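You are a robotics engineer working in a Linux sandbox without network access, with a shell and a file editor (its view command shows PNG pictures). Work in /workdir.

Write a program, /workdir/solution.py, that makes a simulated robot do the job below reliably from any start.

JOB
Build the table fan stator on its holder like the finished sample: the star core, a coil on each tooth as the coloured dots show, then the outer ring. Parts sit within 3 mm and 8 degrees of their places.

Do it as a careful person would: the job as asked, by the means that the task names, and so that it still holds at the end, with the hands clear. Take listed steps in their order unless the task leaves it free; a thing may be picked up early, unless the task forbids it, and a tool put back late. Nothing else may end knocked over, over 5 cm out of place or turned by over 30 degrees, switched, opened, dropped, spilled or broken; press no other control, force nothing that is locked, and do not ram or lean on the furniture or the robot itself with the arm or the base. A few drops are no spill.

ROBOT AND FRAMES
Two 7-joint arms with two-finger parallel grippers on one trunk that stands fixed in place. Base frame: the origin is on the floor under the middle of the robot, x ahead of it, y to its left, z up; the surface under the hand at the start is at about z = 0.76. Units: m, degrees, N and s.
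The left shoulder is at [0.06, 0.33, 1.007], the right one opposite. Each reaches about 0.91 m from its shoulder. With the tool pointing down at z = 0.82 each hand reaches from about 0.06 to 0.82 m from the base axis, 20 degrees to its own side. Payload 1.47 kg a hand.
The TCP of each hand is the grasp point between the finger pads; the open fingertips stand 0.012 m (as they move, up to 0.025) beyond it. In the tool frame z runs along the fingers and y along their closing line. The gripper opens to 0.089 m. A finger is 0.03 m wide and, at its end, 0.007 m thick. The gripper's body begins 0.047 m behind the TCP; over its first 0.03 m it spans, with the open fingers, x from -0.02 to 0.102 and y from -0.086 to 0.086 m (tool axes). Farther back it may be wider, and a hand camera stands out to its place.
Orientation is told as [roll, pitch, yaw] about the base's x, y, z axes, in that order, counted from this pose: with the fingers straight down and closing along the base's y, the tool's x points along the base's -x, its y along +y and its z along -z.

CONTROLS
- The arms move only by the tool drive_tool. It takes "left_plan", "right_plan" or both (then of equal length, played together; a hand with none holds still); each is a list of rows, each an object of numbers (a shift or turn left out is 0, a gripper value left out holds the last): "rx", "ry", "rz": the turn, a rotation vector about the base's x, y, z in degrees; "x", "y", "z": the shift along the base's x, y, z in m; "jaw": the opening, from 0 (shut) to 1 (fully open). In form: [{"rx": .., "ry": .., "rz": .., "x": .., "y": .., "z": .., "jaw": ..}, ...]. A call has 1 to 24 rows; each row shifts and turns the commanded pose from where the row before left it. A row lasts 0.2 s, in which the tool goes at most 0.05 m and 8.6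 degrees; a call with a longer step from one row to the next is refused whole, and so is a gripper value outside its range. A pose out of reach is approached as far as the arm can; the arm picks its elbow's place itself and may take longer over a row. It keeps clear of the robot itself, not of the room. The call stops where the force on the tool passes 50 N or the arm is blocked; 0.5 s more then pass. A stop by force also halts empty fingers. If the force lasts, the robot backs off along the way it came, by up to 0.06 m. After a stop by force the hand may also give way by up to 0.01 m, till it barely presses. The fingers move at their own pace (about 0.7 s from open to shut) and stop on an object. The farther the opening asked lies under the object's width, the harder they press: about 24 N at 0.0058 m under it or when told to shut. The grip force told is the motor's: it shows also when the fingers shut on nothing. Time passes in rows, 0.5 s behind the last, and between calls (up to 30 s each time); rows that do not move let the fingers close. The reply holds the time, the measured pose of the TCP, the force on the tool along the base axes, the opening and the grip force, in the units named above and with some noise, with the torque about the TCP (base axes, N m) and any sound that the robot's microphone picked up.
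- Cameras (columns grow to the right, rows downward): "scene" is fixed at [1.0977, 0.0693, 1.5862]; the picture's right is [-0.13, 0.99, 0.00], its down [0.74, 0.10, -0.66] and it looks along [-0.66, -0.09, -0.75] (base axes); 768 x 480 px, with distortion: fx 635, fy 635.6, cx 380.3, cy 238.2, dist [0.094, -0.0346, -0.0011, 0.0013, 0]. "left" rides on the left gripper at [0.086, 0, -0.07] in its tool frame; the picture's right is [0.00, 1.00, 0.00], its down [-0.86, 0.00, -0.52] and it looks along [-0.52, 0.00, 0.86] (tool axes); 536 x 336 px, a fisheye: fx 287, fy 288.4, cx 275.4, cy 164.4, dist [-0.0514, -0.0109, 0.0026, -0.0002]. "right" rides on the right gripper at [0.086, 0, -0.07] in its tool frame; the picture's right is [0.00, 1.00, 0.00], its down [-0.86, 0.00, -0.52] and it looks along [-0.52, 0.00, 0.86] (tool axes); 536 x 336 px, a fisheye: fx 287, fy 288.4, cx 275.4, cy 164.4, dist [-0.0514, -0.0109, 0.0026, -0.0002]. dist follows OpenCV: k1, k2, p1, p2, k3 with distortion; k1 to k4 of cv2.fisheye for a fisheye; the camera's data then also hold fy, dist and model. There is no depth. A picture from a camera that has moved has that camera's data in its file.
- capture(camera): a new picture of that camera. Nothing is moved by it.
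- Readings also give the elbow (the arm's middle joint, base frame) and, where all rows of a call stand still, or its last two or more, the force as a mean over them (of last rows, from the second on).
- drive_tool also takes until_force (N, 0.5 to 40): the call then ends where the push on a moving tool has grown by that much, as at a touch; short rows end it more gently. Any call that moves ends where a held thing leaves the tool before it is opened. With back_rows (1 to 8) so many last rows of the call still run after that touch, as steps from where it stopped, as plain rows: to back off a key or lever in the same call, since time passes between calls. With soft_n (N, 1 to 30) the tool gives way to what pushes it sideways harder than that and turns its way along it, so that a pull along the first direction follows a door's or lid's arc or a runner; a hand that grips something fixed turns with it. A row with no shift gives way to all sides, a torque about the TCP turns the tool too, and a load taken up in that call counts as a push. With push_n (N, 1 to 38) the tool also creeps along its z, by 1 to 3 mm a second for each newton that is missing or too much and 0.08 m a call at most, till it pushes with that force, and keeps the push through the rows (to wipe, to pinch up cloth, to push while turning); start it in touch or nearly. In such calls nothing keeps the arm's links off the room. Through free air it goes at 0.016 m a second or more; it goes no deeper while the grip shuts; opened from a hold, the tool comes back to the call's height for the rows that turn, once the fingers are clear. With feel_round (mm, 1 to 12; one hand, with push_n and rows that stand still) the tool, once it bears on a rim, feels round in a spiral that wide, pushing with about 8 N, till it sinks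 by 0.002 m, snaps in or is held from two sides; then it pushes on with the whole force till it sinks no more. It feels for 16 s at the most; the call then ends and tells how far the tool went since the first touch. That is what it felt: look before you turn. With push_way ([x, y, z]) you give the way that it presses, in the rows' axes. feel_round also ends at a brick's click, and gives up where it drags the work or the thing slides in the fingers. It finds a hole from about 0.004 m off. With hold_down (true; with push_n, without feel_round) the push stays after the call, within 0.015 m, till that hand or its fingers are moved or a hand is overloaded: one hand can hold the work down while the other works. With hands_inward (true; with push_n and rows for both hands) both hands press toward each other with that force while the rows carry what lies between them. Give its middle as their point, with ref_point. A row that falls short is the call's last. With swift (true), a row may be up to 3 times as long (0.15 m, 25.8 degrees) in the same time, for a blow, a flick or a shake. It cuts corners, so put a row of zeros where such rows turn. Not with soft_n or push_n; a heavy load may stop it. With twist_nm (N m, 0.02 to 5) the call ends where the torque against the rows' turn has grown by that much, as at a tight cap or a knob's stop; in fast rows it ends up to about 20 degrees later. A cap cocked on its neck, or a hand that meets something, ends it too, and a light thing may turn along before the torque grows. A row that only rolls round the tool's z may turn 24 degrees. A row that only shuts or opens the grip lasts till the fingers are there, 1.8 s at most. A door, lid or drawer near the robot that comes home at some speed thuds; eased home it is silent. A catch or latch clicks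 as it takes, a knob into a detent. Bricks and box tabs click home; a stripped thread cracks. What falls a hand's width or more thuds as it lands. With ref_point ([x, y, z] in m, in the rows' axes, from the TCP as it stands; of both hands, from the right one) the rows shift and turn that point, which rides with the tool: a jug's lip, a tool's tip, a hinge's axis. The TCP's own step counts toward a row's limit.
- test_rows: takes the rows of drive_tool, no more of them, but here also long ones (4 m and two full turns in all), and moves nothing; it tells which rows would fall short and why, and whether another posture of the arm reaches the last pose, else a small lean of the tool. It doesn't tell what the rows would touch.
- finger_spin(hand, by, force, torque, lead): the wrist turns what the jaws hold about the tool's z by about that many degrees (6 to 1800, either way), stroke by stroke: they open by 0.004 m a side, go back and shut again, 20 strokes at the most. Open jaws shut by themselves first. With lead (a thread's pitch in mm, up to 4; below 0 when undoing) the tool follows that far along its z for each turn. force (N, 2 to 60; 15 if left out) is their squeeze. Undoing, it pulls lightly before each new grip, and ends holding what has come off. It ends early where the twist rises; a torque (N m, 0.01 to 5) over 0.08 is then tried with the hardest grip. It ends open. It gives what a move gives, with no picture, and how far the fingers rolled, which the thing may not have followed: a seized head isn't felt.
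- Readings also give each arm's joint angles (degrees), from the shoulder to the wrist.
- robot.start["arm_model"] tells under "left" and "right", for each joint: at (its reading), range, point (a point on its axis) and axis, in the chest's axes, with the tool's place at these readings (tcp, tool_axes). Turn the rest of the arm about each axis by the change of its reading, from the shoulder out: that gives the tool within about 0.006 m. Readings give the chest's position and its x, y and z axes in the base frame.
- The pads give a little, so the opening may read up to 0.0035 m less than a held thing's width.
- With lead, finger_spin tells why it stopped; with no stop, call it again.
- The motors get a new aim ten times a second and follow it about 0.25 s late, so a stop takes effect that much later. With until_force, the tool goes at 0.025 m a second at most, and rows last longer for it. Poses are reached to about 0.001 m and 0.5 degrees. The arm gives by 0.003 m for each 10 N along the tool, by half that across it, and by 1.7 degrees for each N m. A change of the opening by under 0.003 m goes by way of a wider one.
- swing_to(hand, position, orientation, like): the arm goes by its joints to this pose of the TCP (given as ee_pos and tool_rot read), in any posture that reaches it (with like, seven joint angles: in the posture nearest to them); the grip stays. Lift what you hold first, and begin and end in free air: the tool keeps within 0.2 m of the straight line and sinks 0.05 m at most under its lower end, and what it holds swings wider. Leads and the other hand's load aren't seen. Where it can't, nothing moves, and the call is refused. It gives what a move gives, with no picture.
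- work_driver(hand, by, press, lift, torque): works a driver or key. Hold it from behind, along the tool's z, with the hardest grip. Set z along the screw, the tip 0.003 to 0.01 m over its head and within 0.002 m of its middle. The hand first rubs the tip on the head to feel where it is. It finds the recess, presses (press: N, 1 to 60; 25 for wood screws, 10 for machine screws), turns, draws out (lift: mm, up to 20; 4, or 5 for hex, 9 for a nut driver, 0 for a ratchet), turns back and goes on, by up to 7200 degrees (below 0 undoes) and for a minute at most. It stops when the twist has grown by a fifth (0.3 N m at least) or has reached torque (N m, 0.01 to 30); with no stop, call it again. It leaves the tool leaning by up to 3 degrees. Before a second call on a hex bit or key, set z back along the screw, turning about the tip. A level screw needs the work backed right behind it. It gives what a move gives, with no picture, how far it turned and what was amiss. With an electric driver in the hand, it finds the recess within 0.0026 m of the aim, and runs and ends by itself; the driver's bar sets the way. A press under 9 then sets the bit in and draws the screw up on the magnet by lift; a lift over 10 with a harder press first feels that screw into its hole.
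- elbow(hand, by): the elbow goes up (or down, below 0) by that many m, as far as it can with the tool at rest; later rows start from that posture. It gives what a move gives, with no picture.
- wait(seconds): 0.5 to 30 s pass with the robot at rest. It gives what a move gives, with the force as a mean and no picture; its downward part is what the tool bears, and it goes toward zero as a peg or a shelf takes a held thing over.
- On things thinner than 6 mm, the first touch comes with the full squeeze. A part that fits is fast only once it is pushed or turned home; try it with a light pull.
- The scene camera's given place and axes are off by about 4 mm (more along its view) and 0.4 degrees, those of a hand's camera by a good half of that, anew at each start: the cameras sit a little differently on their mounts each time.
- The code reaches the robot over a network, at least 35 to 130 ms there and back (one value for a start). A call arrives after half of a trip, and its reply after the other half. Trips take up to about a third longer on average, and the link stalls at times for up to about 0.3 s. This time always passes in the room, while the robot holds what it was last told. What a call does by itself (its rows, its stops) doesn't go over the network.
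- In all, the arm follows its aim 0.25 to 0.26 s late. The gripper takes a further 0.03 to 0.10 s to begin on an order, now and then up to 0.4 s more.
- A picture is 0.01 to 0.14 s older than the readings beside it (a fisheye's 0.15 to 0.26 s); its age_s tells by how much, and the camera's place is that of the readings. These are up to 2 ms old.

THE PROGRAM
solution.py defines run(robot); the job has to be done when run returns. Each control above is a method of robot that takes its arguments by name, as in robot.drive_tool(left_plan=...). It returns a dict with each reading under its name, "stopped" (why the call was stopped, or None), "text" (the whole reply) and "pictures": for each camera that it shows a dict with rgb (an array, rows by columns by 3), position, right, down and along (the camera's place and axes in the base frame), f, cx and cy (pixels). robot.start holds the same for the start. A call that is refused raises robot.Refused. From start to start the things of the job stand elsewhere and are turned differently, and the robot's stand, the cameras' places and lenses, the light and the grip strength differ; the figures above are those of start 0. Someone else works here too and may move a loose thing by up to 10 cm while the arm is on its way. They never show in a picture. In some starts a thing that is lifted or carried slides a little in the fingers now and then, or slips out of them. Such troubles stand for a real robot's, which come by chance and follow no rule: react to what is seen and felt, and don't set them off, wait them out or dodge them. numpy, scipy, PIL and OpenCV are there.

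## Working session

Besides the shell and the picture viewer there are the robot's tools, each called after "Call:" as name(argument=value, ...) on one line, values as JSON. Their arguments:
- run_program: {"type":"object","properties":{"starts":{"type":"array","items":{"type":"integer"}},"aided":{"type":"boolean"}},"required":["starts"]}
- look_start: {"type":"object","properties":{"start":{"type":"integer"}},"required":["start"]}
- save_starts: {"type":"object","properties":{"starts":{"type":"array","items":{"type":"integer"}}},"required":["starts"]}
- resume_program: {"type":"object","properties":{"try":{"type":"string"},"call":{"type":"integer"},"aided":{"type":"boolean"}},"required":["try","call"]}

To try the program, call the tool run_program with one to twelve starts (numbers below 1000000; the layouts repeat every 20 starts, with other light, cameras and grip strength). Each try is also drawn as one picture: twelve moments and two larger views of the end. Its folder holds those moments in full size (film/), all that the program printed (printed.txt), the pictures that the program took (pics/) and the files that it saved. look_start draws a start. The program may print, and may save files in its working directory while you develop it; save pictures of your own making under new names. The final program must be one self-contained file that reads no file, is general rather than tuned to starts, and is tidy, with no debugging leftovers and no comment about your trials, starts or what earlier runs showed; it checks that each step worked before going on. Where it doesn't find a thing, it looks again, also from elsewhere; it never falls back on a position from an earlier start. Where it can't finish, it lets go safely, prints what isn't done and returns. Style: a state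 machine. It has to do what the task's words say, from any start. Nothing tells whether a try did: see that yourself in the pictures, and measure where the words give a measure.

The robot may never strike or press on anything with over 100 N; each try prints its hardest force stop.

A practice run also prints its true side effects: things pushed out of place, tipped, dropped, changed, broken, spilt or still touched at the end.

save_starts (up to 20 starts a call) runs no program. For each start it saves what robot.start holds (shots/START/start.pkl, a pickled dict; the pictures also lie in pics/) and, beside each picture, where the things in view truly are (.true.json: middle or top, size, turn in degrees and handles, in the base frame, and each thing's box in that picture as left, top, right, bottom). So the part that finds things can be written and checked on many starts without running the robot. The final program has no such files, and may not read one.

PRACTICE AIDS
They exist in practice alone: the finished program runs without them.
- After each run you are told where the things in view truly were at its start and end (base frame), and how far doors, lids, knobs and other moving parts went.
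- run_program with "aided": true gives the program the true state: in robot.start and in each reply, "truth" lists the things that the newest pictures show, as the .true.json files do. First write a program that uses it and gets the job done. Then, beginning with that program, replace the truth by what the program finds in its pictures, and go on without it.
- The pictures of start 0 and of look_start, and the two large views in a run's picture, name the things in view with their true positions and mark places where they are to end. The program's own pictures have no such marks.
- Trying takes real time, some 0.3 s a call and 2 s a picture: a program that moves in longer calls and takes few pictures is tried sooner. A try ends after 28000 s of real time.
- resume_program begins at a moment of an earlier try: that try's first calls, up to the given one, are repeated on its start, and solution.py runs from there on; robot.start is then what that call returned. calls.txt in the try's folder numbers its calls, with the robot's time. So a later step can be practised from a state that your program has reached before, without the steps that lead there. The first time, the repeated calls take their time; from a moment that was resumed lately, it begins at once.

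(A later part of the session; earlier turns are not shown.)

```bash
cd /workdir && wc -l src/*.py && cat src/a_base.py src/d_bench.py
```

```text
  179 src/a_base.py
  262 src/b_view.py
  244 src/c_find.py
  184 src/d_bench.py
  205 src/e_arm.py
  182 src/f_plan.py
  364 src/g_job.py
 1620 total
"""Builds the table fan stator on its holder: the star core, a coil on each tooth, the outer ring.

Lengths are in m, angles in degrees. A hand's frame has its origin at the TCP; with the fingers
straight down its z points up, its y along the closing line and its x away from the hand's camera.
"""
import copy
import itertools
from dataclasses import dataclass, replace
from enum import Enum, auto
from functools import cached_property

import cv2
import numpy as np
from scipy.optimize import least_squares, linear_sum_assignment
from scipy.spatial.transform import Rotation

# ------------------------------------------------------------------ the parts

TABLE = 0.760
PLATE = TABLE + 0.010               # top of the holder's plate
PLATE_RADIUS = 0.082
DOT_CIRCLE, DOT_RADIUS = 0.072, 0.006
POST_TOP, POST_RADIUS = TABLE + 0.028, 0.0215
SEAT = TABLE + 0.0262               # height of the middle of every seated part

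STACK = 0.020                       # height of the core and of the ring
CORE_BORE, CORE_HUB, CORE_SHOULDER, CORE_TIP = 0.0228, 0.030, 0.0343, 0.052
SHOULDER_WIDTH, TOOTH_WIDTH = 0.018, 0.010
RING_BORE, RING_RADIUS = 0.053, 0.0607
COIL = np.array([0.016, 0.0226, 0.0326])    # along its bore, across, up
COIL_SEAT = CORE_SHOULDER + COIL[0] / 2     # from the holder's axis to a seated coil's middle
COLOURS = ("blue", "yellow")

SAMPLE_TOP, BOARD_TOP, BOARD_RADIUS = TABLE + 0.047, TABLE + 0.014, 0.085
CAN_TOP, CAN_RADIUS = TABLE + 0.100, 0.040

UP = np.array([0.0, 0.0, 1.0])


def turn(roll=0.0, pitch=0.0, yaw=0.0):
    return Rotation.from_euler("xyz", [roll, pitch, yaw], degrees=True).as_matrix()


def heading(yaw):
    """The level unit vector (or vectors) at this yaw."""
    a = np.radians(yaw)
    return np.stack([np.cos(a), np.sin(a), np.zeros_like(a)], -1)


def bearing(vector):
    return float(np.degrees(np.arctan2(vector[1], vector[0])))


def wrap(angle, period=360.0):
    return (angle + period / 2) % period - period / 2


def level_distance(a, b):
    return np.linalg.norm((np.asarray(a) - b)[..., :2], axis=-1)


def at_height(point, z):
    return np.array([point[0], point[1], z])


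def unit(vectors):
    return vectors / np.maximum(np.linalg.norm(vectors, axis=-1, keepdims=True), 1e-12)


def corners(low, high):
    return np.array(list(itertools.product(*zip(low, high))))


def circle(radius, z, count):
    """Points and tangents of a level circle."""
    angles = np.arange(count) * 360 / count
    return radius * heading(angles) + z * UP, heading(angles + 90)


def shortest_turn(a, b):
    """The turn that takes one unit vector to another."""
    axis = np.cross(a, b)
    return Rotation.from_rotvec(unit(axis) * np.arctan2(np.linalg.norm(axis), a @ b)).as_matrix()


@dataclass(frozen=True, eq=False)
class Pose:
    """Where a frame is: its origin, and its axes as the columns of a matrix."""
    point: np.ndarray
    axes: np.ndarray

    @staticmethod
    def level(point, yaw=0.0):
        return Pose(np.array(point, float), turn(yaw=yaw))

    @property
    def yaw(self):
        return bearing(self.axes[:, 1]) - 90.0

    @property
    def tilt(self):
        return float(np.degrees(np.arccos(np.clip(self.axes[2, 2], -1, 1))))

    @property
    def inverse(self):
        return Pose(-self.point @ self.axes, self.axes.T)

    def __matmul__(self, other):
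        return Pose(self.place(other.point), self.axes @ other.axes)

    def place(self, points):
        return np.asarray(points) @ self.axes.T + self.point

    def local(self, points):
        return (np.asarray(points) - self.point) @ self.axes

    def shifted(self, shift):
        return Pose(self.point + shift, self.axes)

    def at_height(self, z):
        return Pose(at_height(self.point, z), self.axes)

    def spun(self, roll=0.0, pitch=0.0, yaw=0.0):
        """Turned about its own axes."""
        return Pose(self.point, self.axes @ turn(roll, pitch, yaw))

    def nudged(self, step):
        """Shifted by step[:3] and turned about its origin by the rotation vector step[3:]."""
        return Pose(self.point + step[:3], Rotation.from_rotvec(step[3:]).as_matrix() @ self.axes)


class Trust(Enum):
    GUESSED = auto()                # somewhere about there, lying anyhow
    SEEN = auto()                   # stands on the table
    EXAMINED = auto()               # measured from several sides


@dataclass(frozen=True, eq=False)
class Thing:
    """A part: "core", "ring" or a coil's colour. Its x runs along a tooth, a flat's normal or the bore."""
    kind: str
    pose: Pose
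    trust: Trust = Trust.SEEN

    @property
    def is_coil(self):
        return self.kind in COLOURS

    @property
    def name(self):
        return f"{self.kind} coil" if self.is_coil else self.kind

    @property
    def half_size(self):
        radius = CORE_TIP if self.kind == "core" else RING_RADIUS
        return COIL / 2 if self.is_coil else np.array([radius, radius, STACK / 2])

    @property
    def foot(self):
        """The height of its lowest point."""
        x, y, z = np.abs(self.pose.axes[2]) * self.half_size
        return self.pose.point[2] - z - (x + y if self.is_coil else np.hypot(x, y))

    def standing_at(self, z):
        return self.pose.shifted((z - self.foot) * UP)

    def box(self, margin=0.0):
        return self.pose.place(corners(-self.half_size - margin, self.half_size + margin))

    def likenesses(self):
        """The poses in which it looks just the same."""
        if self.is_coil:
            return [self.pose.spun(roll, 0, yaw) for roll in (0, 180) for yaw in (0, 180)]
        return [self.pose.spun(yaw=yaw) for yaw in range(0, 360, 45)]

    def likeness_to(self, pose):
        return max(self.likenesses(), key=lambda likeness: (likeness.axes * pose.axes).sum())


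# ------------------------------------------------------------------ what is known of the bench

CLOSE = 0.25                        # from this near, a view tells how a coil lies
HOME = 0.002                        # a seated part lies no farther than this from its place


def column(centre, radius, top):
    """Points on the side and the top of something round that stands on the table."""
    rings = [(radius, z) for z in np.arange(top, TABLE, -0.008)] + [(r, top) for r in np.arange(0.001, radius, 0.01)]
    return np.concatenate([circle(r, z, int(r / 0.0008) + 1)[0] for r, z in rings]) + at_height(centre, 0)


def skin(thing):
    """Points on a part's surface."""
    if thing.is_coil:
        points = np.array(list(itertools.product(*(np.linspace(-s / 2, s / 2, 5) for s in COIL))))
    else:
        points = np.concatenate([OUTLINES[thing.kind][0] + z * UP for z in (-STACK / 2, 0, STACK / 2)])
    return thing.pose.place(points)


class Bench:
    """Where the holder, the sample, the can and the parts are, and how far the stator has got."""

    def __init__(self):
        self.holder = self.sample = self.can = None
        self.colours = [None] * 8   # of the dots, counted round from the holder's x
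        self.loose = []
        self.core = self.ring = None
        self.filled = set()

    # -- the stator

    def seat(self, tooth, radius=COIL_SEAT):
        """Where a coil belongs on this tooth."""
        yaw = self.core.yaw + 45.0 * tooth
        return Pose.level(self.core.point + radius * heading(yaw), yaw)

    def open_teeth(self, colour):
        return [tooth for tooth in range(8) if tooth not in self.filled and self.colours[tooth] == colour]

    def seated(self):
        coils = [Thing(self.colours[tooth], self.seat(tooth)) for tooth in self.filled]
        return coils + ([Thing("core", self.core)] if self.core else [])

    def due(self):
        """The kinds of part that go on next."""
        if not self.core:
            return ("core",)
        return tuple(filter(self.open_teeth, COLOURS)) or ("ring",)

    def place_of(self, kind):
        """Where the core or the ring belongs."""
        return Thing(kind, (self.core or self.holder).at_height(SEAT))

    def offset(self, thing):
        """The core's or the ring's pose against its place."""
        place = self.place_of(thing.kind).pose
        return place.inverse @ thing.likeness_to(place)

    def is_home(self, thing):
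        offset = self.offset(thing)
        return (np.abs(offset.point).max() < HOME and offset.tilt < 2
                and abs(wrap(offset.yaw)) < (2.5 if thing.kind == "core" else 6))

    def is_wedged(self, thing):
        """Whether the core or the ring has started to go on and then stuck."""
        offset = self.offset(thing)
        mouth = POST_TOP if thing.kind == "core" else SEAT + STACK / 2
        return (level_distance(offset.point, 0) < 0.005 and offset.point[2] > 0.001
                and thing.foot < mouth - 0.002 and abs(wrap(offset.yaw)) < 6)

    def tooth_in(self, coil):
        """The open tooth whose tip is inside this coil, or None."""
        for tooth in self.open_teeth(coil.kind):
            offset = self.seat(tooth).inverse @ coil.likeness_to(self.seat(tooth))
            along, across, up = np.abs(offset.point)
            if along < CORE_TIP - CORE_SHOULDER and max(across, up) < 0.004 and offset.axes[0, 0] > 0.94:
                return tooth
        return None

    def coil_is_home(self, views, tooth):
        seat = self.seat(tooth)
        coil, _, share = fit_coil(views, Thing(self.colours[tooth], seat), SLIDE_AND_SPIN,
                                  rays=3000, hidden_below=SEAT + 0.009)
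        return share > 0.2 and level_distance(coil.pose.point, seat.point) < HOME

    # -- the loose parts

    def of_kind(self, kind):
        return [thing for thing in self.loose if thing.kind == kind]

    def missing(self):
        """The kinds of thing that have not all been found."""
        wanted = {"core": not self.core, "ring": not self.ring, **{c: len(self.open_teeth(c)) for c in COLOURS}}
        return ([kind for kind, count in wanted.items() if len(self.of_kind(kind)) < count]
                + [name for name in ("sample", "can") if getattr(self, name) is None])

    def forget(self, thing):
        self.loose = [other for other in self.loose if other is not thing]

    def bare(self, view, coils):
        """The view without these coils and without all blue and yellow that is no loose coil."""
        shapes = [dot + circle(DOT_RADIUS + 0.0015, 0, 12)[0] for dot in dot_centres(self.holder)]
        shapes += [coil.box(0.0012) for coil in [*coils, *self.seated()] if coil.is_coil]
        if self.sample is not None:
            shapes.append(column(self.sample, RING_RADIUS + 0.002, SAMPLE_TOP))
        if self.can is not None:
            shapes.append(column(self.can, CAN_RADIUS + 0.035, CAN_TOP + 0.02))
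        return view.without(shapes)

    def note_fixtures(self, view, centre, half_size):
        if self.can is None:
            self.can = find_can(view, centre, half_size)
        if self.sample is None:
            self.sample = find_sample(view.without([column(self.holder.point, PLATE_RADIUS, SAMPLE_TOP)]),
                                      centre, half_size)

    def note(self, view, centre, half_size):
        """Takes in the loose parts that the view shows in that area."""
        examined = [thing for thing in self.loose if thing.trust is Trust.EXAMINED]
        view = self.bare(view, examined)
        close = np.linalg.norm(view.camera.point - at_height(centre, TABLE)) < CLOSE
        for coil, share in find_coils(view, centre, half_size, RESTS if close else RESTS[:1]):
            sure = not close or (share > 0.3 and coil.pose.tilt < 1)
            if view.shows(skin(coil)).mean() > 0.6:
                self.add(view, coil, sure, PLATE_RADIUS + 0.008)
        for kind in ("ring",) if self.core else ("core", "ring"):
            if all(thing.kind != kind for thing in examined):
                thing, share = find_outline(view, kind, centre, half_size)
                if share > 0.45:
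                    self.add(view, thing, share > 0.6, PLATE_RADIUS + thing.half_size[0] - 0.005)

    def add(self, view, thing, sure, off_plate):
        twins = [other for other in self.of_kind(thing.kind)
                 if not thing.is_coil or view.apart(other.pose.point, thing.pose.point) < 0.014]
        if sure and level_distance(thing.pose.point, self.holder.point) > off_plate:
            self.loose = [other for other in self.loose if other not in twins] + [thing]
        elif not twins:
            self.loose.append(replace(thing, trust=Trust.GUESSED))

    def find_again(self, view, thing):
        """The thing as a close view shows it, if it is still about where it was."""
        if thing.trust is Trust.EXAMINED:
            if thing.is_coil:
                still_there = CoilSight(view, thing.kind, thing.pose.point, 0.024, 1500).share(thing.pose) > 0.05
            else:
                still_there = fit_outline([view], thing, SLIDE_AND_SPIN, reaches=(1.5,))[1] > 0.35
            if still_there:
                return thing
        self.forget(thing)
        self.note(view, thing.pose.point, 0.12)
        return next((other for other in self.of_kind(thing.kind) if other.trust is Trust.SEEN
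                     and level_distance(other.pose.point, thing.pose.point) < 0.012), None)

    def examine(self, views, guess):
        """The thing that was guessed, measured in views from several sides; or None."""
        if guess.is_coil:
            known = [thing for thing in self.loose if thing.trust is not Trust.GUESSED]
            thing, share = examine_coil([self.bare(view, known) for view in views], guess.kind, guess.pose.point)
        else:
            thing, share = examine_outline(views, guess.kind, guess.pose.point)
        return replace(thing, trust=Trust.EXAMINED) if share > (0.05 if guess.is_coil else 0.4) else None

    # -- what is in the way

    def solids(self, but=None):
        """Points on everything that the hand must not hit."""
        points = [column(self.holder.point, PLATE_RADIUS, PLATE), column(self.holder.point, POST_RADIUS, POST_TOP)]
        if self.sample is not None:
            points += [column(self.sample, RING_RADIUS, SAMPLE_TOP), column(self.sample, BOARD_RADIUS, BOARD_TOP)]
        if self.can is not None:
            points.append(column(self.can, CAN_RADIUS, CAN_TOP))
        return np.concatenate(points + [skin(thing) for thing in self.loose + self.seated() if thing is not but])

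    def clutter(self):
        """Points on what the hand had better keep away from: the can's handle and spout, the back of the bench."""
        points = [Grid(self.holder.point + (0.25, 0, 0), (0.02, 0.5), 0.02, z).points.reshape(-1, 3)
                  for z in TABLE + np.arange(0.02, 0.11, 0.02)]
        if self.can is not None:
            points += [column(self.can, 0.08, CAN_TOP + 0.03)[::4], column(self.can, 0.03, CAN_TOP + 0.09)[::4]]
        return np.concatenate(points)
```

```bash
cd /workdir && cat src/e_arm.py src/f_plan.py
```

```text
# ------------------------------------------------------------------ the arms

REACH = 0.712                       # from the shoulder to the wrist, seen from above
WRIST = 0.247                       # from the TCP back to the wrist
TWIST_RANGE = 158.0                 # of the last joint, to either side of its middle
TRAVEL_HEIGHT = TABLE + 0.145       # the gripper's body passes over all that stands on the bench
BODY_BOXES = np.array([[[-0.025, -0.070, 0.047], [0.025, 0.070, 0.080]],
                       [[-0.045, -0.070, 0.080], [0.045, 0.070, 0.260]],
                       [[-0.115, -0.030, 0.055], [-0.020, 0.030, 0.120]]])


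class Trouble(Exception):
    """A step did not work; the job goes on with a fresh look."""


class Arm:
    """Moves one hand to poses in the base frame, and takes its pictures."""

    def __init__(self, robot, name):
        self.robot, self.name, self.readings = robot, name, robot.start
        self.side = 1 if name == "left" else -1
        chest = Pose(np.array(robot.start["chest position"]), np.array(robot.start["chest axes"]).T)
        self.shoulder = chest.place(robot.start["arm_model"][name]["point"][0])
        self.mount = self.pose.inverse @ camera_pose(robot.start["pictures"][name])
        self.aim = self.pose
        self.holding = None         # the width of what the fingers hold
        self.calibrated = self.parked = False

    def reading(self, what):
        return self.readings[f"{self.name}_{what}"]

    @property
    def pose(self):
        return Pose(np.array(self.reading("ee_pos"), float), turn(*self.reading("tool_rot")))

    # -- what it can reach

    def to_wrist(self, pose):
        return pose.place(WRIST * UP) - self.shoulder

    def stretch(self, pose):
        return level_distance(self.to_wrist(pose), 0)

    def twist(self, pose):
        """How far the last joint is wound from its stop, about."""
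        return (self.side * (pose.yaw - bearing(self.to_wrist(pose)))) % 360

    def twisted(self, point, twist):
        """The fingers-down pose at this point with the last joint wound so far."""
        return Pose.level(point, bearing(point - self.shoulder) + self.side * twist)

    def reaches(self, pose):
        return 0.25 < self.stretch(pose) < REACH and abs(self.twist(pose) - 180) < TWIST_RANGE - 0.7 * pose.tilt

    def nearest(self, pose):
        """The pose within easy reach that is nearest to this one."""
        excess = max(0.0, self.stretch(pose) - (REACH - 0.005))
        pose = pose.shifted(-excess * heading(bearing(self.to_wrist(pose))))
        twist = self.twist(pose) - 180
        return Pose(pose.point, turn(yaw=self.side * (np.clip(twist, -TWIST_RANGE, TWIST_RANGE) - twist)) @ pose.axes)

    # -- moving

    def between(self, start, end, least):
        """At least so many even steps from one pose to another; the last joint never passes its stop."""
        yaws = [bearing(self.to_wrist(pose)) + self.side * self.twist(pose) for pose in (start, end)]
        if abs(wrap(yaws[1] - yaws[0])) < 10:
            yaws[1] = yaws[0] + wrap(yaws[1] - yaws[0])
        leans = [Rotation.from_matrix(turn(yaw=-yaw) @ pose.axes).as_rotvec(degrees=True)
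                 for yaw, pose in zip(yaws, (start, end))]
        swing = np.hypot(yaws[1] - yaws[0], np.linalg.norm(leans[1] - leans[0]))
        count = int(np.ceil(max(least, swing / 8.0, 1))) + 1
        axes = (Rotation.from_euler("z", np.linspace(*yaws, count)[:, None], degrees=True)
                * Rotation.from_rotvec(np.linspace(*leans, count), degrees=True))
        return [Pose(*parts) for parts in zip(np.linspace(start.point, end.point, count), axes.as_matrix())]

    def rows(self, start, end, step):
        poses = self.between(start, end, np.linalg.norm(end.point - start.point) / step)
        steps = ((*(b.point - a.point), *Rotation.from_matrix(b.axes @ a.axes.T).as_rotvec(degrees=True))
                 for a, b in zip(poses, poses[1:]))
        return [dict(zip(("x", "y", "z", "rx", "ry", "rz"), map(float, step))) for step in steps]

    def drive(self, rows, **options):
        """Plays the rows; tells whether they all ran."""
        for first in range(0, len(rows), 24):
            self.readings = self.robot.drive_tool(**{f"{self.name}_plan": rows[first:first + 24]}, **options)
            if self.readings["stopped"]:
                self.aim = self.pose
                break
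        self.parked = False
        self.mind_grip()
        return not self.readings["stopped"]

    def mind_grip(self):
        if self.holding and self.reading("width") < self.holding / 2:
            self.holding = None
            raise Trouble("the part slipped out of the fingers")

    def send(self, poses, step, opening=None, **options):
        rows = [row for a, b in zip([self.aim, *poses], poses) for row in self.rows(a, b, step)]
        if opening is not None:
            rows[0]["jaw"] = float(opening / FULL_OPENING)
        self.aim = poses[-1]
        return self.drive(rows, **options)

    def learn(self, share=0.3):
        """Lets the remembered aim follow the measured pose, so that no error adds up."""
        error = Rotation.from_matrix(self.pose.axes @ self.aim.axes.T).as_rotvec()
        self.aim = self.aim.nudged(share * np.concatenate([self.pose.point - self.aim.point, error]))

    def go(self, *poses, opening=None, step=0.04):
        """A move through free air."""
        if not self.send(poses, step, opening):
            raise Trouble(f"the {self.name} arm was stopped: {self.readings['stopped']}")
        error = poses[-1].inverse @ self.pose
        if np.linalg.norm(error.point) > 0.008 or abs(wrap(error.yaw)) > 4 or error.tilt > 4:
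            self.aim = self.pose
            raise Trouble(f"the {self.name} arm fell short")
        self.learn()

    def feel(self, pose, force, step=0.004):
        """A slow move that ends at a touch; tells whether it came through untouched."""
        through = self.send([pose], step, until_force=force)
        if through:
            self.learn()
        return through

    def settle(self, pose, watch=(1, 1, 1), tolerance=0.0004):
        """Small corrections until the hand is at the pose, along those of its axes that are watched."""
        for attempt in range(8):
            error = pose.point - self.pose.point
            if np.abs(error @ pose.axes * watch).max() < tolerance * (1 + attempt / 6):
                return
            self.send([Pose(self.aim.point + 0.7 * error, pose.axes)], 0.004)

    def rise(self, z):
        if self.aim.point[2] < z - 0.002:
            self.go(self.aim.at_height(z), step=0.025)

    def travel(self, pose, opening=None):
        """Takes the empty hand to the pose, over everything on the bench."""
        self.rise(min(TRAVEL_HEIGHT, pose.point[2]))
        if abs(self.reading("joint angles")[2]) > 45:
            self.readings = self.robot.elbow(hand=self.name, by=0.15)
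            self.aim = self.pose
        way = [self.aim.at_height(max(self.aim.point[2], TRAVEL_HEIGHT)),
               pose.at_height(max(pose.point[2], TRAVEL_HEIGHT))]
        near = level_distance(pose.point, self.aim.point) < 0.04 and abs(self.twist(pose) - self.twist(self.aim)) < 20
        self.go(*([] if near else way), pose, opening=opening)

    @property
    def rest(self):
        return self.twisted(np.array([0.40, self.side * 0.55, 1.04]), 90)

    def is_wound(self):
        """Whether the arm has left the elbow-up posture that all moves count on."""
        joints = self.reading("joint angles")
        return abs(joints[4]) > 90 or joints[5] < 0 or abs(joints[6] - (self.twist(self.pose) - 180)) > 60

    def unwind(self):
        """Swings to the rest pose in the elbow-up posture."""
        rest = self.rest
        self.rise(rest.point[2])
        like = [-self.side * bearing(self.to_wrist(rest)), 0, 0, 110, 0, 70, -90]
        self.readings = self.robot.swing_to(hand=self.name, position=rest.point.tolist(),
                                            orientation=[0, 0, wrap(rest.yaw)], like=like)
        self.aim, self.parked = self.pose, True

    def park(self):
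        if not self.parked:
            self.rise(self.rest.point[2])
            self.go(self.rest)
            self.parked = True

    # -- fingers and camera

    def open(self, opening):
        self.holding = None
        self.drive([{"jaw": float(opening / FULL_OPENING)}])

    def close_on(self, width):
        """Shuts the fingers; tells whether they hold something of this width."""
        self.drive([{"jaw": 0.0}])
        held = abs(self.reading("width") - width) < 0.0035
        self.holding = width if held else None
        return held

    def look(self):
        self.readings = self.robot.wait(seconds=0.5)
        self.mind_grip()
        picture = self.robot.capture(camera=self.name)["pictures"][self.name]
        return View(picture, self.pose @ self.mount, self.pose, self.reading("width"))

    def look_from(self, pose, opening=FULL_OPENING):
        self.travel(self.nearest(pose), opening)
        return self.look()

    def look_round(self, point, offsets):
        """Views of the point from four sides, each from the next of these offsets in the hand's frame."""
        hands = [self.twisted(point, twist) for twist in (45, 135, 225, 315)]
        if self.twist(self.aim) > 180:
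            hands.reverse()
        return [self.look_from(hand.shifted(hand.axes @ offset)) for hand, offset in zip(hands, itertools.cycle(offsets))]


# ------------------------------------------------------------------ choosing how to move a part

HOVER = TABLE + 0.054               # where a part's underside waits over the stator
COIL_ENTRY = 0.0635                 # a coil is set on the plate this far out, then slid inward
PITCH_LIMITS = (-22.0, 58.0)        # of a hand that is down at the table; below 0 its camera dips
BLOCKED = 100.0


@dataclass(frozen=True, eq=False)
class Grasp:
    held: Pose                      # the part in the hand's frame
    width: float                    # of what lies between the fingers
    opening: float                  # of the fingers on their way down
    cost: float = 0.0


GRASPS = {
    "core": [Grasp(Pose.level((0, side * 0.0345, z)), 0.0345, 0.048, cost)
             for side in (1, -1) for z, cost in ((-0.022, 0.0), (-0.028, 4.0))],
    "ring": [Grasp(Pose.level((0, side * 0.0565, -0.021)), 0.008, 0.026) for side in (1, -1)],
    **dict.fromkeys(COLOURS, [Grasp(Pose.level((-0.011, 0, -0.0287), yaw), COIL[1], 0.033, cost)
                              for yaw, cost in ((0, 0.0), (180, 1.5))]),
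}


@dataclass(frozen=True, eq=False)
class Move:
    cost: float
    arm: Arm
    thing: Thing
    start: Pose                     # that one of its likenesses which the grasp refers to
    grasp: Grasp
    goal: Pose = None               # where the carry ends; None for a coil that only has to be pushed
    tooth: int = None               # for a coil; None where it is only to be stood on the table

    @property
    def pick(self):
        return self.start @ self.grasp.held.inverse


def cheapest(moves):
    return min((move for move in moves if move and move.cost < BLOCKED), key=lambda move: move.cost, default=None)


def gap(frame, boxes, points):
    """The least distance from boxes in this frame to the points or to the table."""
    middles, halves = frame.place(boxes.mean(1)), (boxes[:, 1] - boxes[:, 0]) / 2
    above_table = (middles[:, 2] - halves @ np.abs(frame.axes[2])).min() - TABLE
    points = frame.local(points)
    points = points[((points > boxes.min((0, 1)) - 0.03) & (points < boxes.max((0, 1)) + 0.03)).all(1)][:, None]
    outside = np.maximum(np.maximum(boxes[:, 0] - points, points - boxes[:, 1]), 0)
    return np.linalg.norm(outside, axis=-1).min(initial=above_table)


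def skirting(start, end, centre):
    """The corners after the start of a level way that goes round a stator and not over it."""
    way = at_height(end - start, 0)
    nearest = start + way * np.clip((centre - start) @ way / max(way @ way, 1e-9), 0, 1)
    if level_distance(nearest, centre) > 0.06 or min(level_distance([start, end], centre)) < 0.06:
        return [end]
    corner = at_height(centre, start[2]) + 0.09 * heading(bearing(nearest - centre))
    return skirting(start, corner, centre) + skirting(corner, end, centre)


class Planner:
    """Weighs the ways of moving one part, with the bench as it is known now."""

    def __init__(self, bench, arms, thing):
        self.bench, self.arms, self.thing = bench, arms, thing
        self.solids, self.clutter = bench.solids(but=thing), bench.clutter()

    def cost(self, arm, hand, opening):
        """What speaks against putting the hand there; BLOCKED where it would hit or not reach."""
        if not arm.reaches(hand):
            return BLOCKED
        fingers, body = gap(hand, finger_boxes(opening), self.solids), gap(hand, BODY_BOXES, self.solids)
        strain = (ramp(arm.stretch(hand), 0.64, REACH) + ramp(abs(arm.twist(hand) - 180), 140, 160) / 2
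                  + 6 * ramp(-hand.axes[:, 2] @ unit(arm.to_wrist(hand)), 0.3, 0.8))
        return (strain + 3 * ramp(fingers, 0.008, 0.001) + 4 * ramp(body, 0.03, 0.006)
                + 8 * ramp(gap(hand, BODY_BOXES, self.clutter), 0.03, 0.0) + BLOCKED * (fingers < 0.001 or body < 0.006))

    def moves(self, starts, grasp, goals, tooth=None):
        """Every way of taking the part with this grasp from one of the starts to one of the goals."""
        def open_to(arm, poses, opening):
            hands = [pose @ grasp.held.inverse for pose in poses]
            costs = [self.cost(arm, hand, opening) for hand in hands]
            return [entry for entry in zip(costs, poses, hands) if entry[0] < BLOCKED]

        for arm in self.arms:
            picks = open_to(arm, starts, grasp.opening)
            places = open_to(arm, goals, grasp.width + 0.005) if picks else []
            for (a, start, pick), (b, goal, place) in itertools.product(picks, places):
                effort = (3 * level_distance(start.point, goal.point) + 0.3 * arm.parked
                          + abs(arm.twist(pick) - arm.twist(place)) / 360)
                yield Move(a + b + effort + grasp.cost, arm, self.thing, start, grasp, goal, tooth)

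    def to_stator(self, tooth=None):
        """The best move that takes the part straight to its place, or None."""
        thing, bench = self.thing, self.bench
        place = Thing(thing.kind, bench.seat(tooth, COIL_ENTRY)) if thing.is_coil else bench.place_of(thing.kind)
        place = Thing(thing.kind, place.standing_at(HOVER))
        starts = [pose for pose in thing.likenesses() if pose.tilt < (12 if thing.is_coil else 35)]
        goals = [place.pose] if thing.is_coil else place.likenesses()
        return cheapest(move for grasp in GRASPS[thing.kind] for move in self.moves(starts, grasp, goals, tooth))

    def along_tooth(self, tooth):
        """The best hold for pushing home a coil that is already on its tooth, or None."""
        start = self.bench.seat(tooth, level_distance(self.thing.pose.point, self.bench.core.point))
        grasps = [replace(grasp, opening=grasp.width + 0.005) for grasp in GRASPS[self.thing.kind]]
        moves = [Move(0.0, arm, self.thing, start, grasp, None, tooth) for arm in self.arms for grasp in grasps]
        return cheapest(replace(move, cost=self.cost(move.arm, move.pick, move.grasp.width) + move.grasp.cost)
                        for move in moves)

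    def free_spots(self):
        """The nearest places on the table that are clear all round and that both hands reach."""
        spots = Grid(self.bench.holder.point, (0.1, 0.25), 0.025, TABLE).points.reshape(-1, 3)
        spots = [spot for spot in spots if level_distance(self.solids, spot).min() > 0.032
                 and level_distance(self.clutter, spot).min() > 0.05
                 and all(level_distance(arm.shoulder, spot) < REACH - 0.02 for arm in self.arms)]
        return sorted(spots, key=lambda spot: level_distance(spot, self.thing.pose.point))[:16:2]

    def any_grasps(self):
        """Grasps across either short side of a coil that lies any way, each with the coil's pose in it."""
        coil = self.thing
        for axis, sign, pitch in itertools.product((0, 1), (1, -1), (PITCH_LIMITS[0], 0, 25, PITCH_LIMITS[1])):
            line = sign * coil.pose.axes[:, axis]
            if abs(line[2]) < 0.72:
                axes = turn(pitch=pitch, yaw=bearing(line) - 90)
                start = Pose(coil.pose.point, shortest_turn(line, axes[:, 1]) @ coil.pose.axes)
                hand = Pose(start.point + FINGER_TIP * axes[:, 2], axes)
                tip = hand.place(corners(*finger_boxes(COIL[axis])[0]))[:, 2].min()
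                for lift, room in itertools.product((0.0, 0.004), (0.012, 0.006)):
                    held = hand.shifted((max(0.0, coil.foot + 0.003 - tip) + lift) * UP).inverse @ start
                    opening = COIL[axis] + room + 0.02 * abs(line[2])
                    yield start, Grasp(held, COIL[axis], opening, 500 * lift + 200 * (0.012 - room) + 10 * abs(line[2]))

    def to_table(self):
        """The best move that stands a coil upright on a free spot, or None."""
        options = []
        for start, grasp in self.any_grasps():
            up = grasp.held.axes[:, 2]
            upright = wrap(np.degrees(np.arctan2(-up[0], up[2])) - 18, 180) + 18
            pitch = np.clip(upright, *PITCH_LIMITS)
            cost = min(self.cost(arm, start @ grasp.held.inverse, grasp.opening) for arm in self.arms) + grasp.cost
            if abs(upright - pitch) < 16 and cost < BLOCKED:
                options.append((cost + abs(pitch) / 60, start, grasp, pitch))
        spots, moves = self.free_spots(), []
        for _, start, grasp, pitch in sorted(options, key=lambda option: option[0])[:5]:
            poses = [Pose(spot, turn(pitch=pitch, yaw=yaw) @ grasp.held.axes) for spot in spots for yaw in range(0, 360, 45)]
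            moves += self.moves([start], grasp, [Thing(self.thing.kind, pose).standing_at(TABLE) for pose in poses])
        return cheapest(moves)

    def route(self, arm, held, end):
        """Hand poses that carry the part to the end pose, no higher than what lies below calls for."""
        start = arm.aim @ held
        way = [start.point, end.point]
        for centre in (self.bench.holder.point, self.bench.sample):
            if centre is not None:
                way = way[:1] + [corner for a, b in zip(way, way[1:]) for corner in skirting(a, b, centre)]
        lengths = np.concatenate([[0], np.cumsum(level_distance(way[1:], np.array(way[:-1])) + 1e-6)])
        hands = arm.between(arm.aim, end @ held.inverse, lengths[-1] / 0.02)
        points = np.array([np.interp(np.linspace(0, lengths[-1], len(hands)), lengths, axis) for axis in np.transpose(way)]).T
        hands = [Pose(point, hand.axes @ held.axes) @ held.inverse for point, hand in zip(points, hands)]
        hands[1:-1] = map(arm.nearest, hands[1:-1])
        heights = [self.clear_height(hand, held, arm.holding) for hand in hands]
        heights[0], heights[-1] = max(heights[0], hands[0].point[2] + 0.012), max(heights[-1], hands[-1].point[2])
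        heights = np.max([heights, heights[:1] + heights[:-1], heights[1:] + heights[-1:]], axis=0)
        heights = np.minimum(np.maximum.accumulate(heights), np.maximum.accumulate(heights[::-1])[::-1])
        return [hand.at_height(z) for hand, z in zip(hands, heights)]

    def clear_height(self, hand, held, width):
        """The lowest height at which the hand and its load pass this place."""
        load = np.array([[-self.thing.half_size, self.thing.half_size]])
        room = 0.008 if self.thing.is_coil else 0.012
        hand = hand.shifted((TABLE + 0.015 - Thing(self.thing.kind, hand @ held).foot) * UP)
        while hand.point[2] < TRAVEL_HEIGHT and (
                min(gap(hand @ held, load, self.solids), gap(hand, finger_boxes(width), self.solids)) < room
                or min(gap(hand, BODY_BOXES, points) for points in (self.solids, self.clutter)) < 0.012):
            hand = hand.shifted(0.006 * UP)
        return hand.point[2]
```

```bash
cd /workdir && cat src/g_job.py
```

```text
# ------------------------------------------------------------------ the job

PATIENCE = 25                       # fresh starts in a row that seat no part
VANTAGES = (((-0.075, 0.20), 25), ((-0.02, 0.0), 90), ((0.0, 0.27), 180), ((-0.12, 0.12), 300))


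class State(Enum):
    READY_ARMS = auto()
    FIND_HOLDER = auto()
    CALIBRATE = auto()
    CHOOSE = auto()
    SEARCH = auto()
    EXAMINE = auto()
    CHECK_COILS = auto()
    APPROACH = auto()
    GRASP = auto()
    CARRY = auto()
    STAND_COIL = auto()
    LAND_COIL = auto()
    PUSH_COIL = auto()
    LOWER_ON = auto()
    PRESS_HOME = auto()
    RECOVER = auto()
    FINISH = auto()
    END = auto()


class Job:
    """The state machine: each state is the method of the same name, which returns the next state."""

    def __init__(self, robot):
        self.robot, self.bench = robot, Bench()
        self.arms = [Arm(robot, "right"), Arm(robot, "left")]
        self.holder_views = self.views_of_bench()
        self.move = None
        self.held = None            # the pose in the hand's frame of the part that is out of the bench's list
        self.subject = None         # the part to be examined or pressed
        self.coils_checked = False
        self.most_seated = self.idle = self.searches = 0

    def run(self):
        state = State.READY_ARMS
        while state is not State.END:
            try:
                state = getattr(self, state.name.lower())()
            except (Trouble, self.robot.Refused) as trouble:
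                print(f"{state.name.lower().replace('_', ' ')}: {trouble}")
                self.idle += 1
                state = State.RECOVER if self.idle < PATIENCE + 3 else State.END
        self.report()

    def use(self, arm):
        if arm is not self.arm:
            self.arm.park()
        self.arm = arm
        return arm

    def planner(self, thing):
        return Planner(self.bench, self.arms, thing)

    # -- finding things

    def ready_arms(self):
        for arm in sorted(self.arms, key=lambda arm: arm is not self.arm):
            arm.unwind()
        return State.CHOOSE

    def views_of_bench(self):
        """Ways of getting one more view in which the holder may be."""
        views = [lambda picture=picture: View(picture) for picture in self.robot.start["pictures"].values()]
        views.append(lambda: View(self.robot.capture(camera="scene")["pictures"]["scene"]))
        views += [lambda arm=arm, x=x: self.use(arm).look_from(arm.twisted(np.array([x, arm.side * 0.1, 1.05]), 30))
                  for x in (0.42, 0.55) for arm in self.arms]
        return itertools.cycle(views)

    def find_holder(self):
        self.bench.holder = find_holder(next(self.holder_views)())
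        return State.CHOOSE

    def calibrate(self):
        """Measures the holder, its dots' colours and one hand's camera together."""
        bench = self.bench
        arm = self.use(next(arm for arm in self.arms if not arm.calibrated))
        views = arm.look_round(bench.holder.point, [(0.02, -0.05, 0.135), (0.045, 0.01, 0.075),
                                                    (0.02, 0.05, 0.135), (0.045, -0.01, 0.075)])
        found = calibrate(views, bench.holder, arm.mount)
        if not found or not all(dot_colours(views, found[0])):
            bench.holder = None
            raise Trouble("the holder's dots were not made out")
        bench.holder, arm.mount = found
        bench.colours, arm.calibrated = dot_colours(views, bench.holder), True
        self.survey(arm, *VANTAGES[0])
        return State.CHOOSE

    def survey(self, arm, offset, twist):
        """Takes in this arm's side of the bench from high up."""
        middle = self.bench.holder.point
        view = arm.look_from(arm.twisted(middle + (offset[0], arm.side * offset[1], 0.27), twist))
        area = middle + (-0.01, arm.side * 0.18, 0), (0.19, 0.28)
        self.bench.note_fixtures(view, *area)
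        self.bench.note(view, *area)

    def search(self):
        arm = self.arms[self.searches % 2]
        self.searches += 1
        self.survey(self.use(arm), *VANTAGES[(self.searches - 1) // 2])
        return State.CHOOSE

    def look_round(self, point):
        arm = min(self.arms, key=lambda arm: level_distance(arm.shoulder, point) + 0.1 * arm.parked)
        return self.use(arm).look_round(at_height(point, TRAVEL_HEIGHT), [(0.01, 0.0, 0.0)])

    def examine(self):
        """Measures a part that may lie anyhow; this is also how the core and the ring count as seated."""
        bench = self.bench
        views = self.look_round(self.subject.pose.point)
        bench.forget(self.subject)
        thing = bench.examine(views, self.subject)
        if thing and not thing.is_coil and thing.kind in bench.due() and bench.is_home(thing):
            place = bench.place_of(thing.kind).pose.spun(yaw=wrap(bench.offset(thing).yaw))
            setattr(bench, thing.kind, place)
            bench.filled = {tooth for tooth in bench.filled if bench.coil_is_home(views, tooth)}
        elif thing:
            bench.loose.append(thing)
        return State.CHOOSE

    def check_coils(self):
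        """No coil may stand proud when the ring comes."""
        views = self.look_round(self.bench.holder.point)
        for tooth in range(8):
            if not self.bench.coil_is_home(views, tooth):
                self.bench.filled.discard(tooth)
                self.bench.loose.append(Thing(self.bench.colours[tooth], self.bench.seat(tooth), Trust.GUESSED))
        self.coils_checked = len(self.bench.filled) == 8
        return State.CHOOSE

    # -- choosing

    def choose(self):
        bench = self.bench
        self.idle += 1
        if len(bench.seated()) > self.most_seated:
            self.most_seated, self.idle, self.searches = len(bench.seated()), 0, 0
        if bench.ring or self.idle > PATIENCE:
            return State.FINISH
        if self.arm.is_wound():
            return State.READY_ARMS
        if bench.holder is None:
            return State.FIND_HOLDER
        if not all(arm.calibrated for arm in self.arms):
            return State.CALIBRATE
        self.subject = next((thing for thing in bench.loose if thing.trust is Trust.GUESSED), None)
        if self.subject:
            return State.EXAMINE
        if bench.missing() and self.searches < 2 * len(VANTAGES):
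            return State.SEARCH
        due = [thing for thing in bench.loose if thing.kind in bench.due()]
        if not due:
            return State.FINISH
        if due[0].is_coil:
            self.move = self.coil_move(due)
        elif bench.is_wedged(due[0]):
            self.subject = due[0]
            return State.PRESS_HOME
        elif bench.core and not self.coils_checked:
            return State.CHECK_COILS
        else:
            self.move = self.planner(due[0]).to_stator()
        if self.move:
            return State.APPROACH
        bench.loose = [replace(thing, trust=Trust.GUESSED) if thing is due[self.idle % len(due)] else thing
                       for thing in bench.loose]
        return State.CHOOSE

    def coil_move(self, coils):
        """Coils that have gone astray come first; the others are shared out among the teeth."""
        bench, planners = self.bench, [self.planner(coil) for coil in coils]
        for coil, planner in zip(coils, planners):
            tooth = bench.tooth_in(coil)
            move = planner.along_tooth(tooth) if tooth is not None else coil.pose.tilt > 12 and planner.to_table()
            if move:
                return move
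        moves = {(i, tooth): planner.to_stator(tooth) for i, planner in enumerate(planners)
                 for tooth in bench.open_teeth(planner.thing.kind) if bench.tooth_in(planner.thing) is None}
        costs = np.full((len(coils), 8), 10 * BLOCKED)
        for pair, move in moves.items():
            costs[pair] = move.cost if move else BLOCKED
        best = cheapest(map(moves.get, zip(*linear_sum_assignment(costs))))
        if best is None:
            return cheapest(planner.to_table() for planner in planners)
        planner = planners[coils.index(best.thing)]
        risk = planner.cost(best.arm, best.pick, best.grasp.opening)
        detour = planner.to_table() if risk > 4 else None
        return detour if detour and detour.cost + 2 < risk else best

    # -- fetching

    def approach(self):
        """Two looks on the way down, since the part may have been moved meanwhile."""
        arm = self.use(self.move.arm)
        for lift, ahead in ((0.070, 0.02), (0.030, 0.0)):
            move = self.move
            above = move.pick.shifted(lift * UP + ahead * heading(move.pick.yaw))
            thing = self.bench.find_again(arm.look_from(above, move.grasp.opening), move.thing)
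            if thing is None:
                arm.rise(TRAVEL_HEIGHT)
                return State.CHOOSE
            if thing is not move.thing:
                self.move = replace(move, thing=thing, start=thing.likeness_to(move.start))
                if self.planner(thing).cost(arm, self.move.pick, move.grasp.opening) > min(move.cost + 1, BLOCKED - 1):
                    return State.CHOOSE
        return State.GRASP

    def grasp(self):
        arm, move = self.arm, self.move
        arm.go(move.pick.at_height(arm.aim.point[2]))
        through = arm.feel(move.pick, force=5)
        if through:
            arm.settle(move.pick, tolerance=0.0006)
        self.bench.forget(move.thing)
        self.held = arm.pose.inverse @ move.start
        if not through or not arm.close_on(move.grasp.width):
            raise Trouble(f"the fingers did not get round the {move.thing.name}")
        self.held = Pose(np.where((True, False, True), self.held.point, move.grasp.held.point), move.grasp.held.axes)
        return State.CARRY if move.goal else State.PUSH_COIL

    def hand_for(self, pose):
        return pose @ self.held.inverse

    def carry(self):
        arm, move = self.arm, self.move
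        lifted, *way = self.planner(move.thing).route(arm, self.held, move.goal)
        arm.go(lifted, step=0.015)
        arm.go(*way, step=0.03)
        if not move.thing.is_coil:
            return State.LOWER_ON
        return State.STAND_COIL if move.tooth is None else State.LAND_COIL

    def measure_grip(self):
        """Looks at the part over its place; tells whether it still sits in the fingers as it did."""
        self.arm.go(self.hand_for(self.move.goal), step=0.015)
        view = self.arm.look()
        thing = Thing(self.move.thing.kind, view.hand @ self.held)
        if thing.is_coil:
            x, y, z = view.hand.axes.T
            freedom = np.array([[*x, 0, 0, 0], [*z, 0, 0, 0], [0, 0, 0, *y]])
            seen, _, share = fit_coil([view], thing, freedom, 0.003, 12.0, rays=3000)
            shift = view.apart(seen.pose.point, thing.pose.point)
        else:
            seen, share = fit_outline([view], thing, ANY_WAY, reaches=(14, 10, 7, 5, 3, 2, 1.5))
            shift = np.linalg.norm(seen.pose.point - thing.pose.point)
        swing = Rotation.from_matrix(seen.pose.axes @ thing.pose.axes.T).magnitude()
        if share < 0.3 or (shift < 0.0013 and swing < np.radians(2.5)):
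            return True
        self.held = view.hand.inverse @ seen.pose
        return False

    def let_go(self):
        """Opens the fingers a little and draws them off the part, which is a loose one again."""
        arm = self.arm
        if self.held:
            self.bench.loose.append(Thing(self.move.thing.kind, arm.pose @ self.held, Trust.GUESSED))
            self.held = None
        if arm.reading("width") > 0.003 and arm.reading("gripper_force") > 2:
            arm.open(min(arm.reading("width") + (0.006 if self.move.thing.is_coil else 0.011), FULL_OPENING))
        arm.rise(arm.aim.point[2] + 0.05)

    def set_down(self, floor):
        """Lowers the held part until it touches something or must have reached the floor."""
        height = Thing(self.move.thing.kind, self.arm.aim @ self.held).foot - floor
        self.arm.feel(self.arm.aim.shifted(-max(height - 0.008, 0.0) * UP), force=3)
        if not self.arm.readings["stopped"]:
            self.arm.feel(self.arm.aim.shifted(-min(height + 0.003, 0.011) * UP), force=3, step=0.0015)

    # -- putting parts down

    def stand_coil(self):
        """Stands a coil on a free spot, from where it is fetched anew."""
        self.set_down(TABLE)
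        self.let_go()
        return State.CHOOSE

    def land_coil(self):
        arm, bench, tooth = self.arm, self.bench, self.move.tooth
        if not self.measure_grip():
            arm.go(self.hand_for(bench.seat(tooth, COIL_ENTRY + 0.007).at_height(self.move.goal.point[2])))
            self.set_down(PLATE)
            self.let_go()
            return State.CHOOSE
        entry = self.hand_for(bench.seat(tooth, COIL_ENTRY).shifted(0.0003 * UP))
        if not arm.feel(entry, force=4) and arm.pose.point[2] > entry.point[2] + 0.001:
            raise Trouble("the coil touched something before it was down on the plate")
        arm.settle(entry, watch=(0.3, 1, 1))
        return State.PUSH_COIL

    def push_coil(self):
        arm, bench, tooth = self.arm, self.bench, self.move.tooth
        seat = bench.seat(tooth)
        way = seat.local((arm.pose @ self.held).point)[0] + 0.003
        arm.feel(arm.aim.shifted(-way * seat.axes[:, 0]), force=8, step=0.002)
        self.let_go()
        if not bench.coil_is_home([arm.look()], tooth):
            raise Trouble(f"the {self.move.thing.name} is not home on its tooth")
        bench.loose.pop()
        bench.filled.add(tooth)
        return State.CHOOSE

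    def lower_on(self):
        """Takes the core down its post, or the ring down round the coils, as far as the fingers can follow."""
        arm, move = self.arm, self.move
        for _ in range(3):
            if self.measure_grip():
                break
        mouth = POST_TOP if move.thing.kind == "core" else PLATE + COIL[2]
        above = self.hand_for(move.goal.at_height(mouth + STACK / 2 + 0.004))
        arm.go(above, step=0.01)
        arm.settle(above, watch=(1, 1, 0))
        tips = arm.aim.place(corners(*finger_boxes(arm.holding)[0]))[:, 2].min()
        arm.feel(arm.aim.shifted((mouth - tips) * UP), force=6, step=0.002)
        self.let_go()
        return State.CHOOSE

    def press_home(self):
        """Presses with the shut fingers on the high side of a core or a ring that has stuck."""
        thing, planner = self.subject, self.planner(self.subject)
        high = bearing(-thing.pose.axes[:, 2])
        spot = thing.pose.place(STACK / 2 * UP) + (0.034 if thing.kind == "core" else 0.0615) * heading(high)
        top = spot[2] + thing.half_size[0] * np.sin(np.radians(thing.pose.tilt))
        hands = [Pose.level(at_height(spot, top + FINGER_TIP + 0.008), high + side) for side in (90, -90)]
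        arm, hand = min(itertools.product(self.arms, hands), key=lambda way: planner.cost(*way, 0.0) + way[0].parked)
        self.bench.forget(thing)
        self.bench.loose.append(replace(thing, trust=Trust.GUESSED))
        self.use(arm).travel(arm.nearest(hand), opening=0.0)
        arm.feel(arm.aim.at_height(SEAT + STACK / 2 + FINGER_TIP - 0.003), force=14, step=0.002)
        arm.rise(TRAVEL_HEIGHT)
        return State.CHOOSE

    # -- ending

    def recover(self):
        """Frees the hand, and has whatever it was at examined."""
        arm = self.arm
        arm.aim = arm.pose
        if arm.holding and not arm.readings["stopped"]:
            self.set_down(TABLE)
        self.let_go()
        arm.rise(TRAVEL_HEIGHT)
        self.coils_checked = False
        return State.CHOOSE

    def finish(self):
        self.arm.park()
        return State.END

    def report(self):
        bench = self.bench
        undone = ["the star core"] * (not bench.core) + [f"{8 - len(bench.filled)} of the coils"] * (len(bench.filled) < 8)
        undone += ["the outer ring"] * (not bench.ring)
        print("Not seated: " + ", ".join(undone) if undone else "The stator is built.")


def run(robot):
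    Job(robot).run()
```

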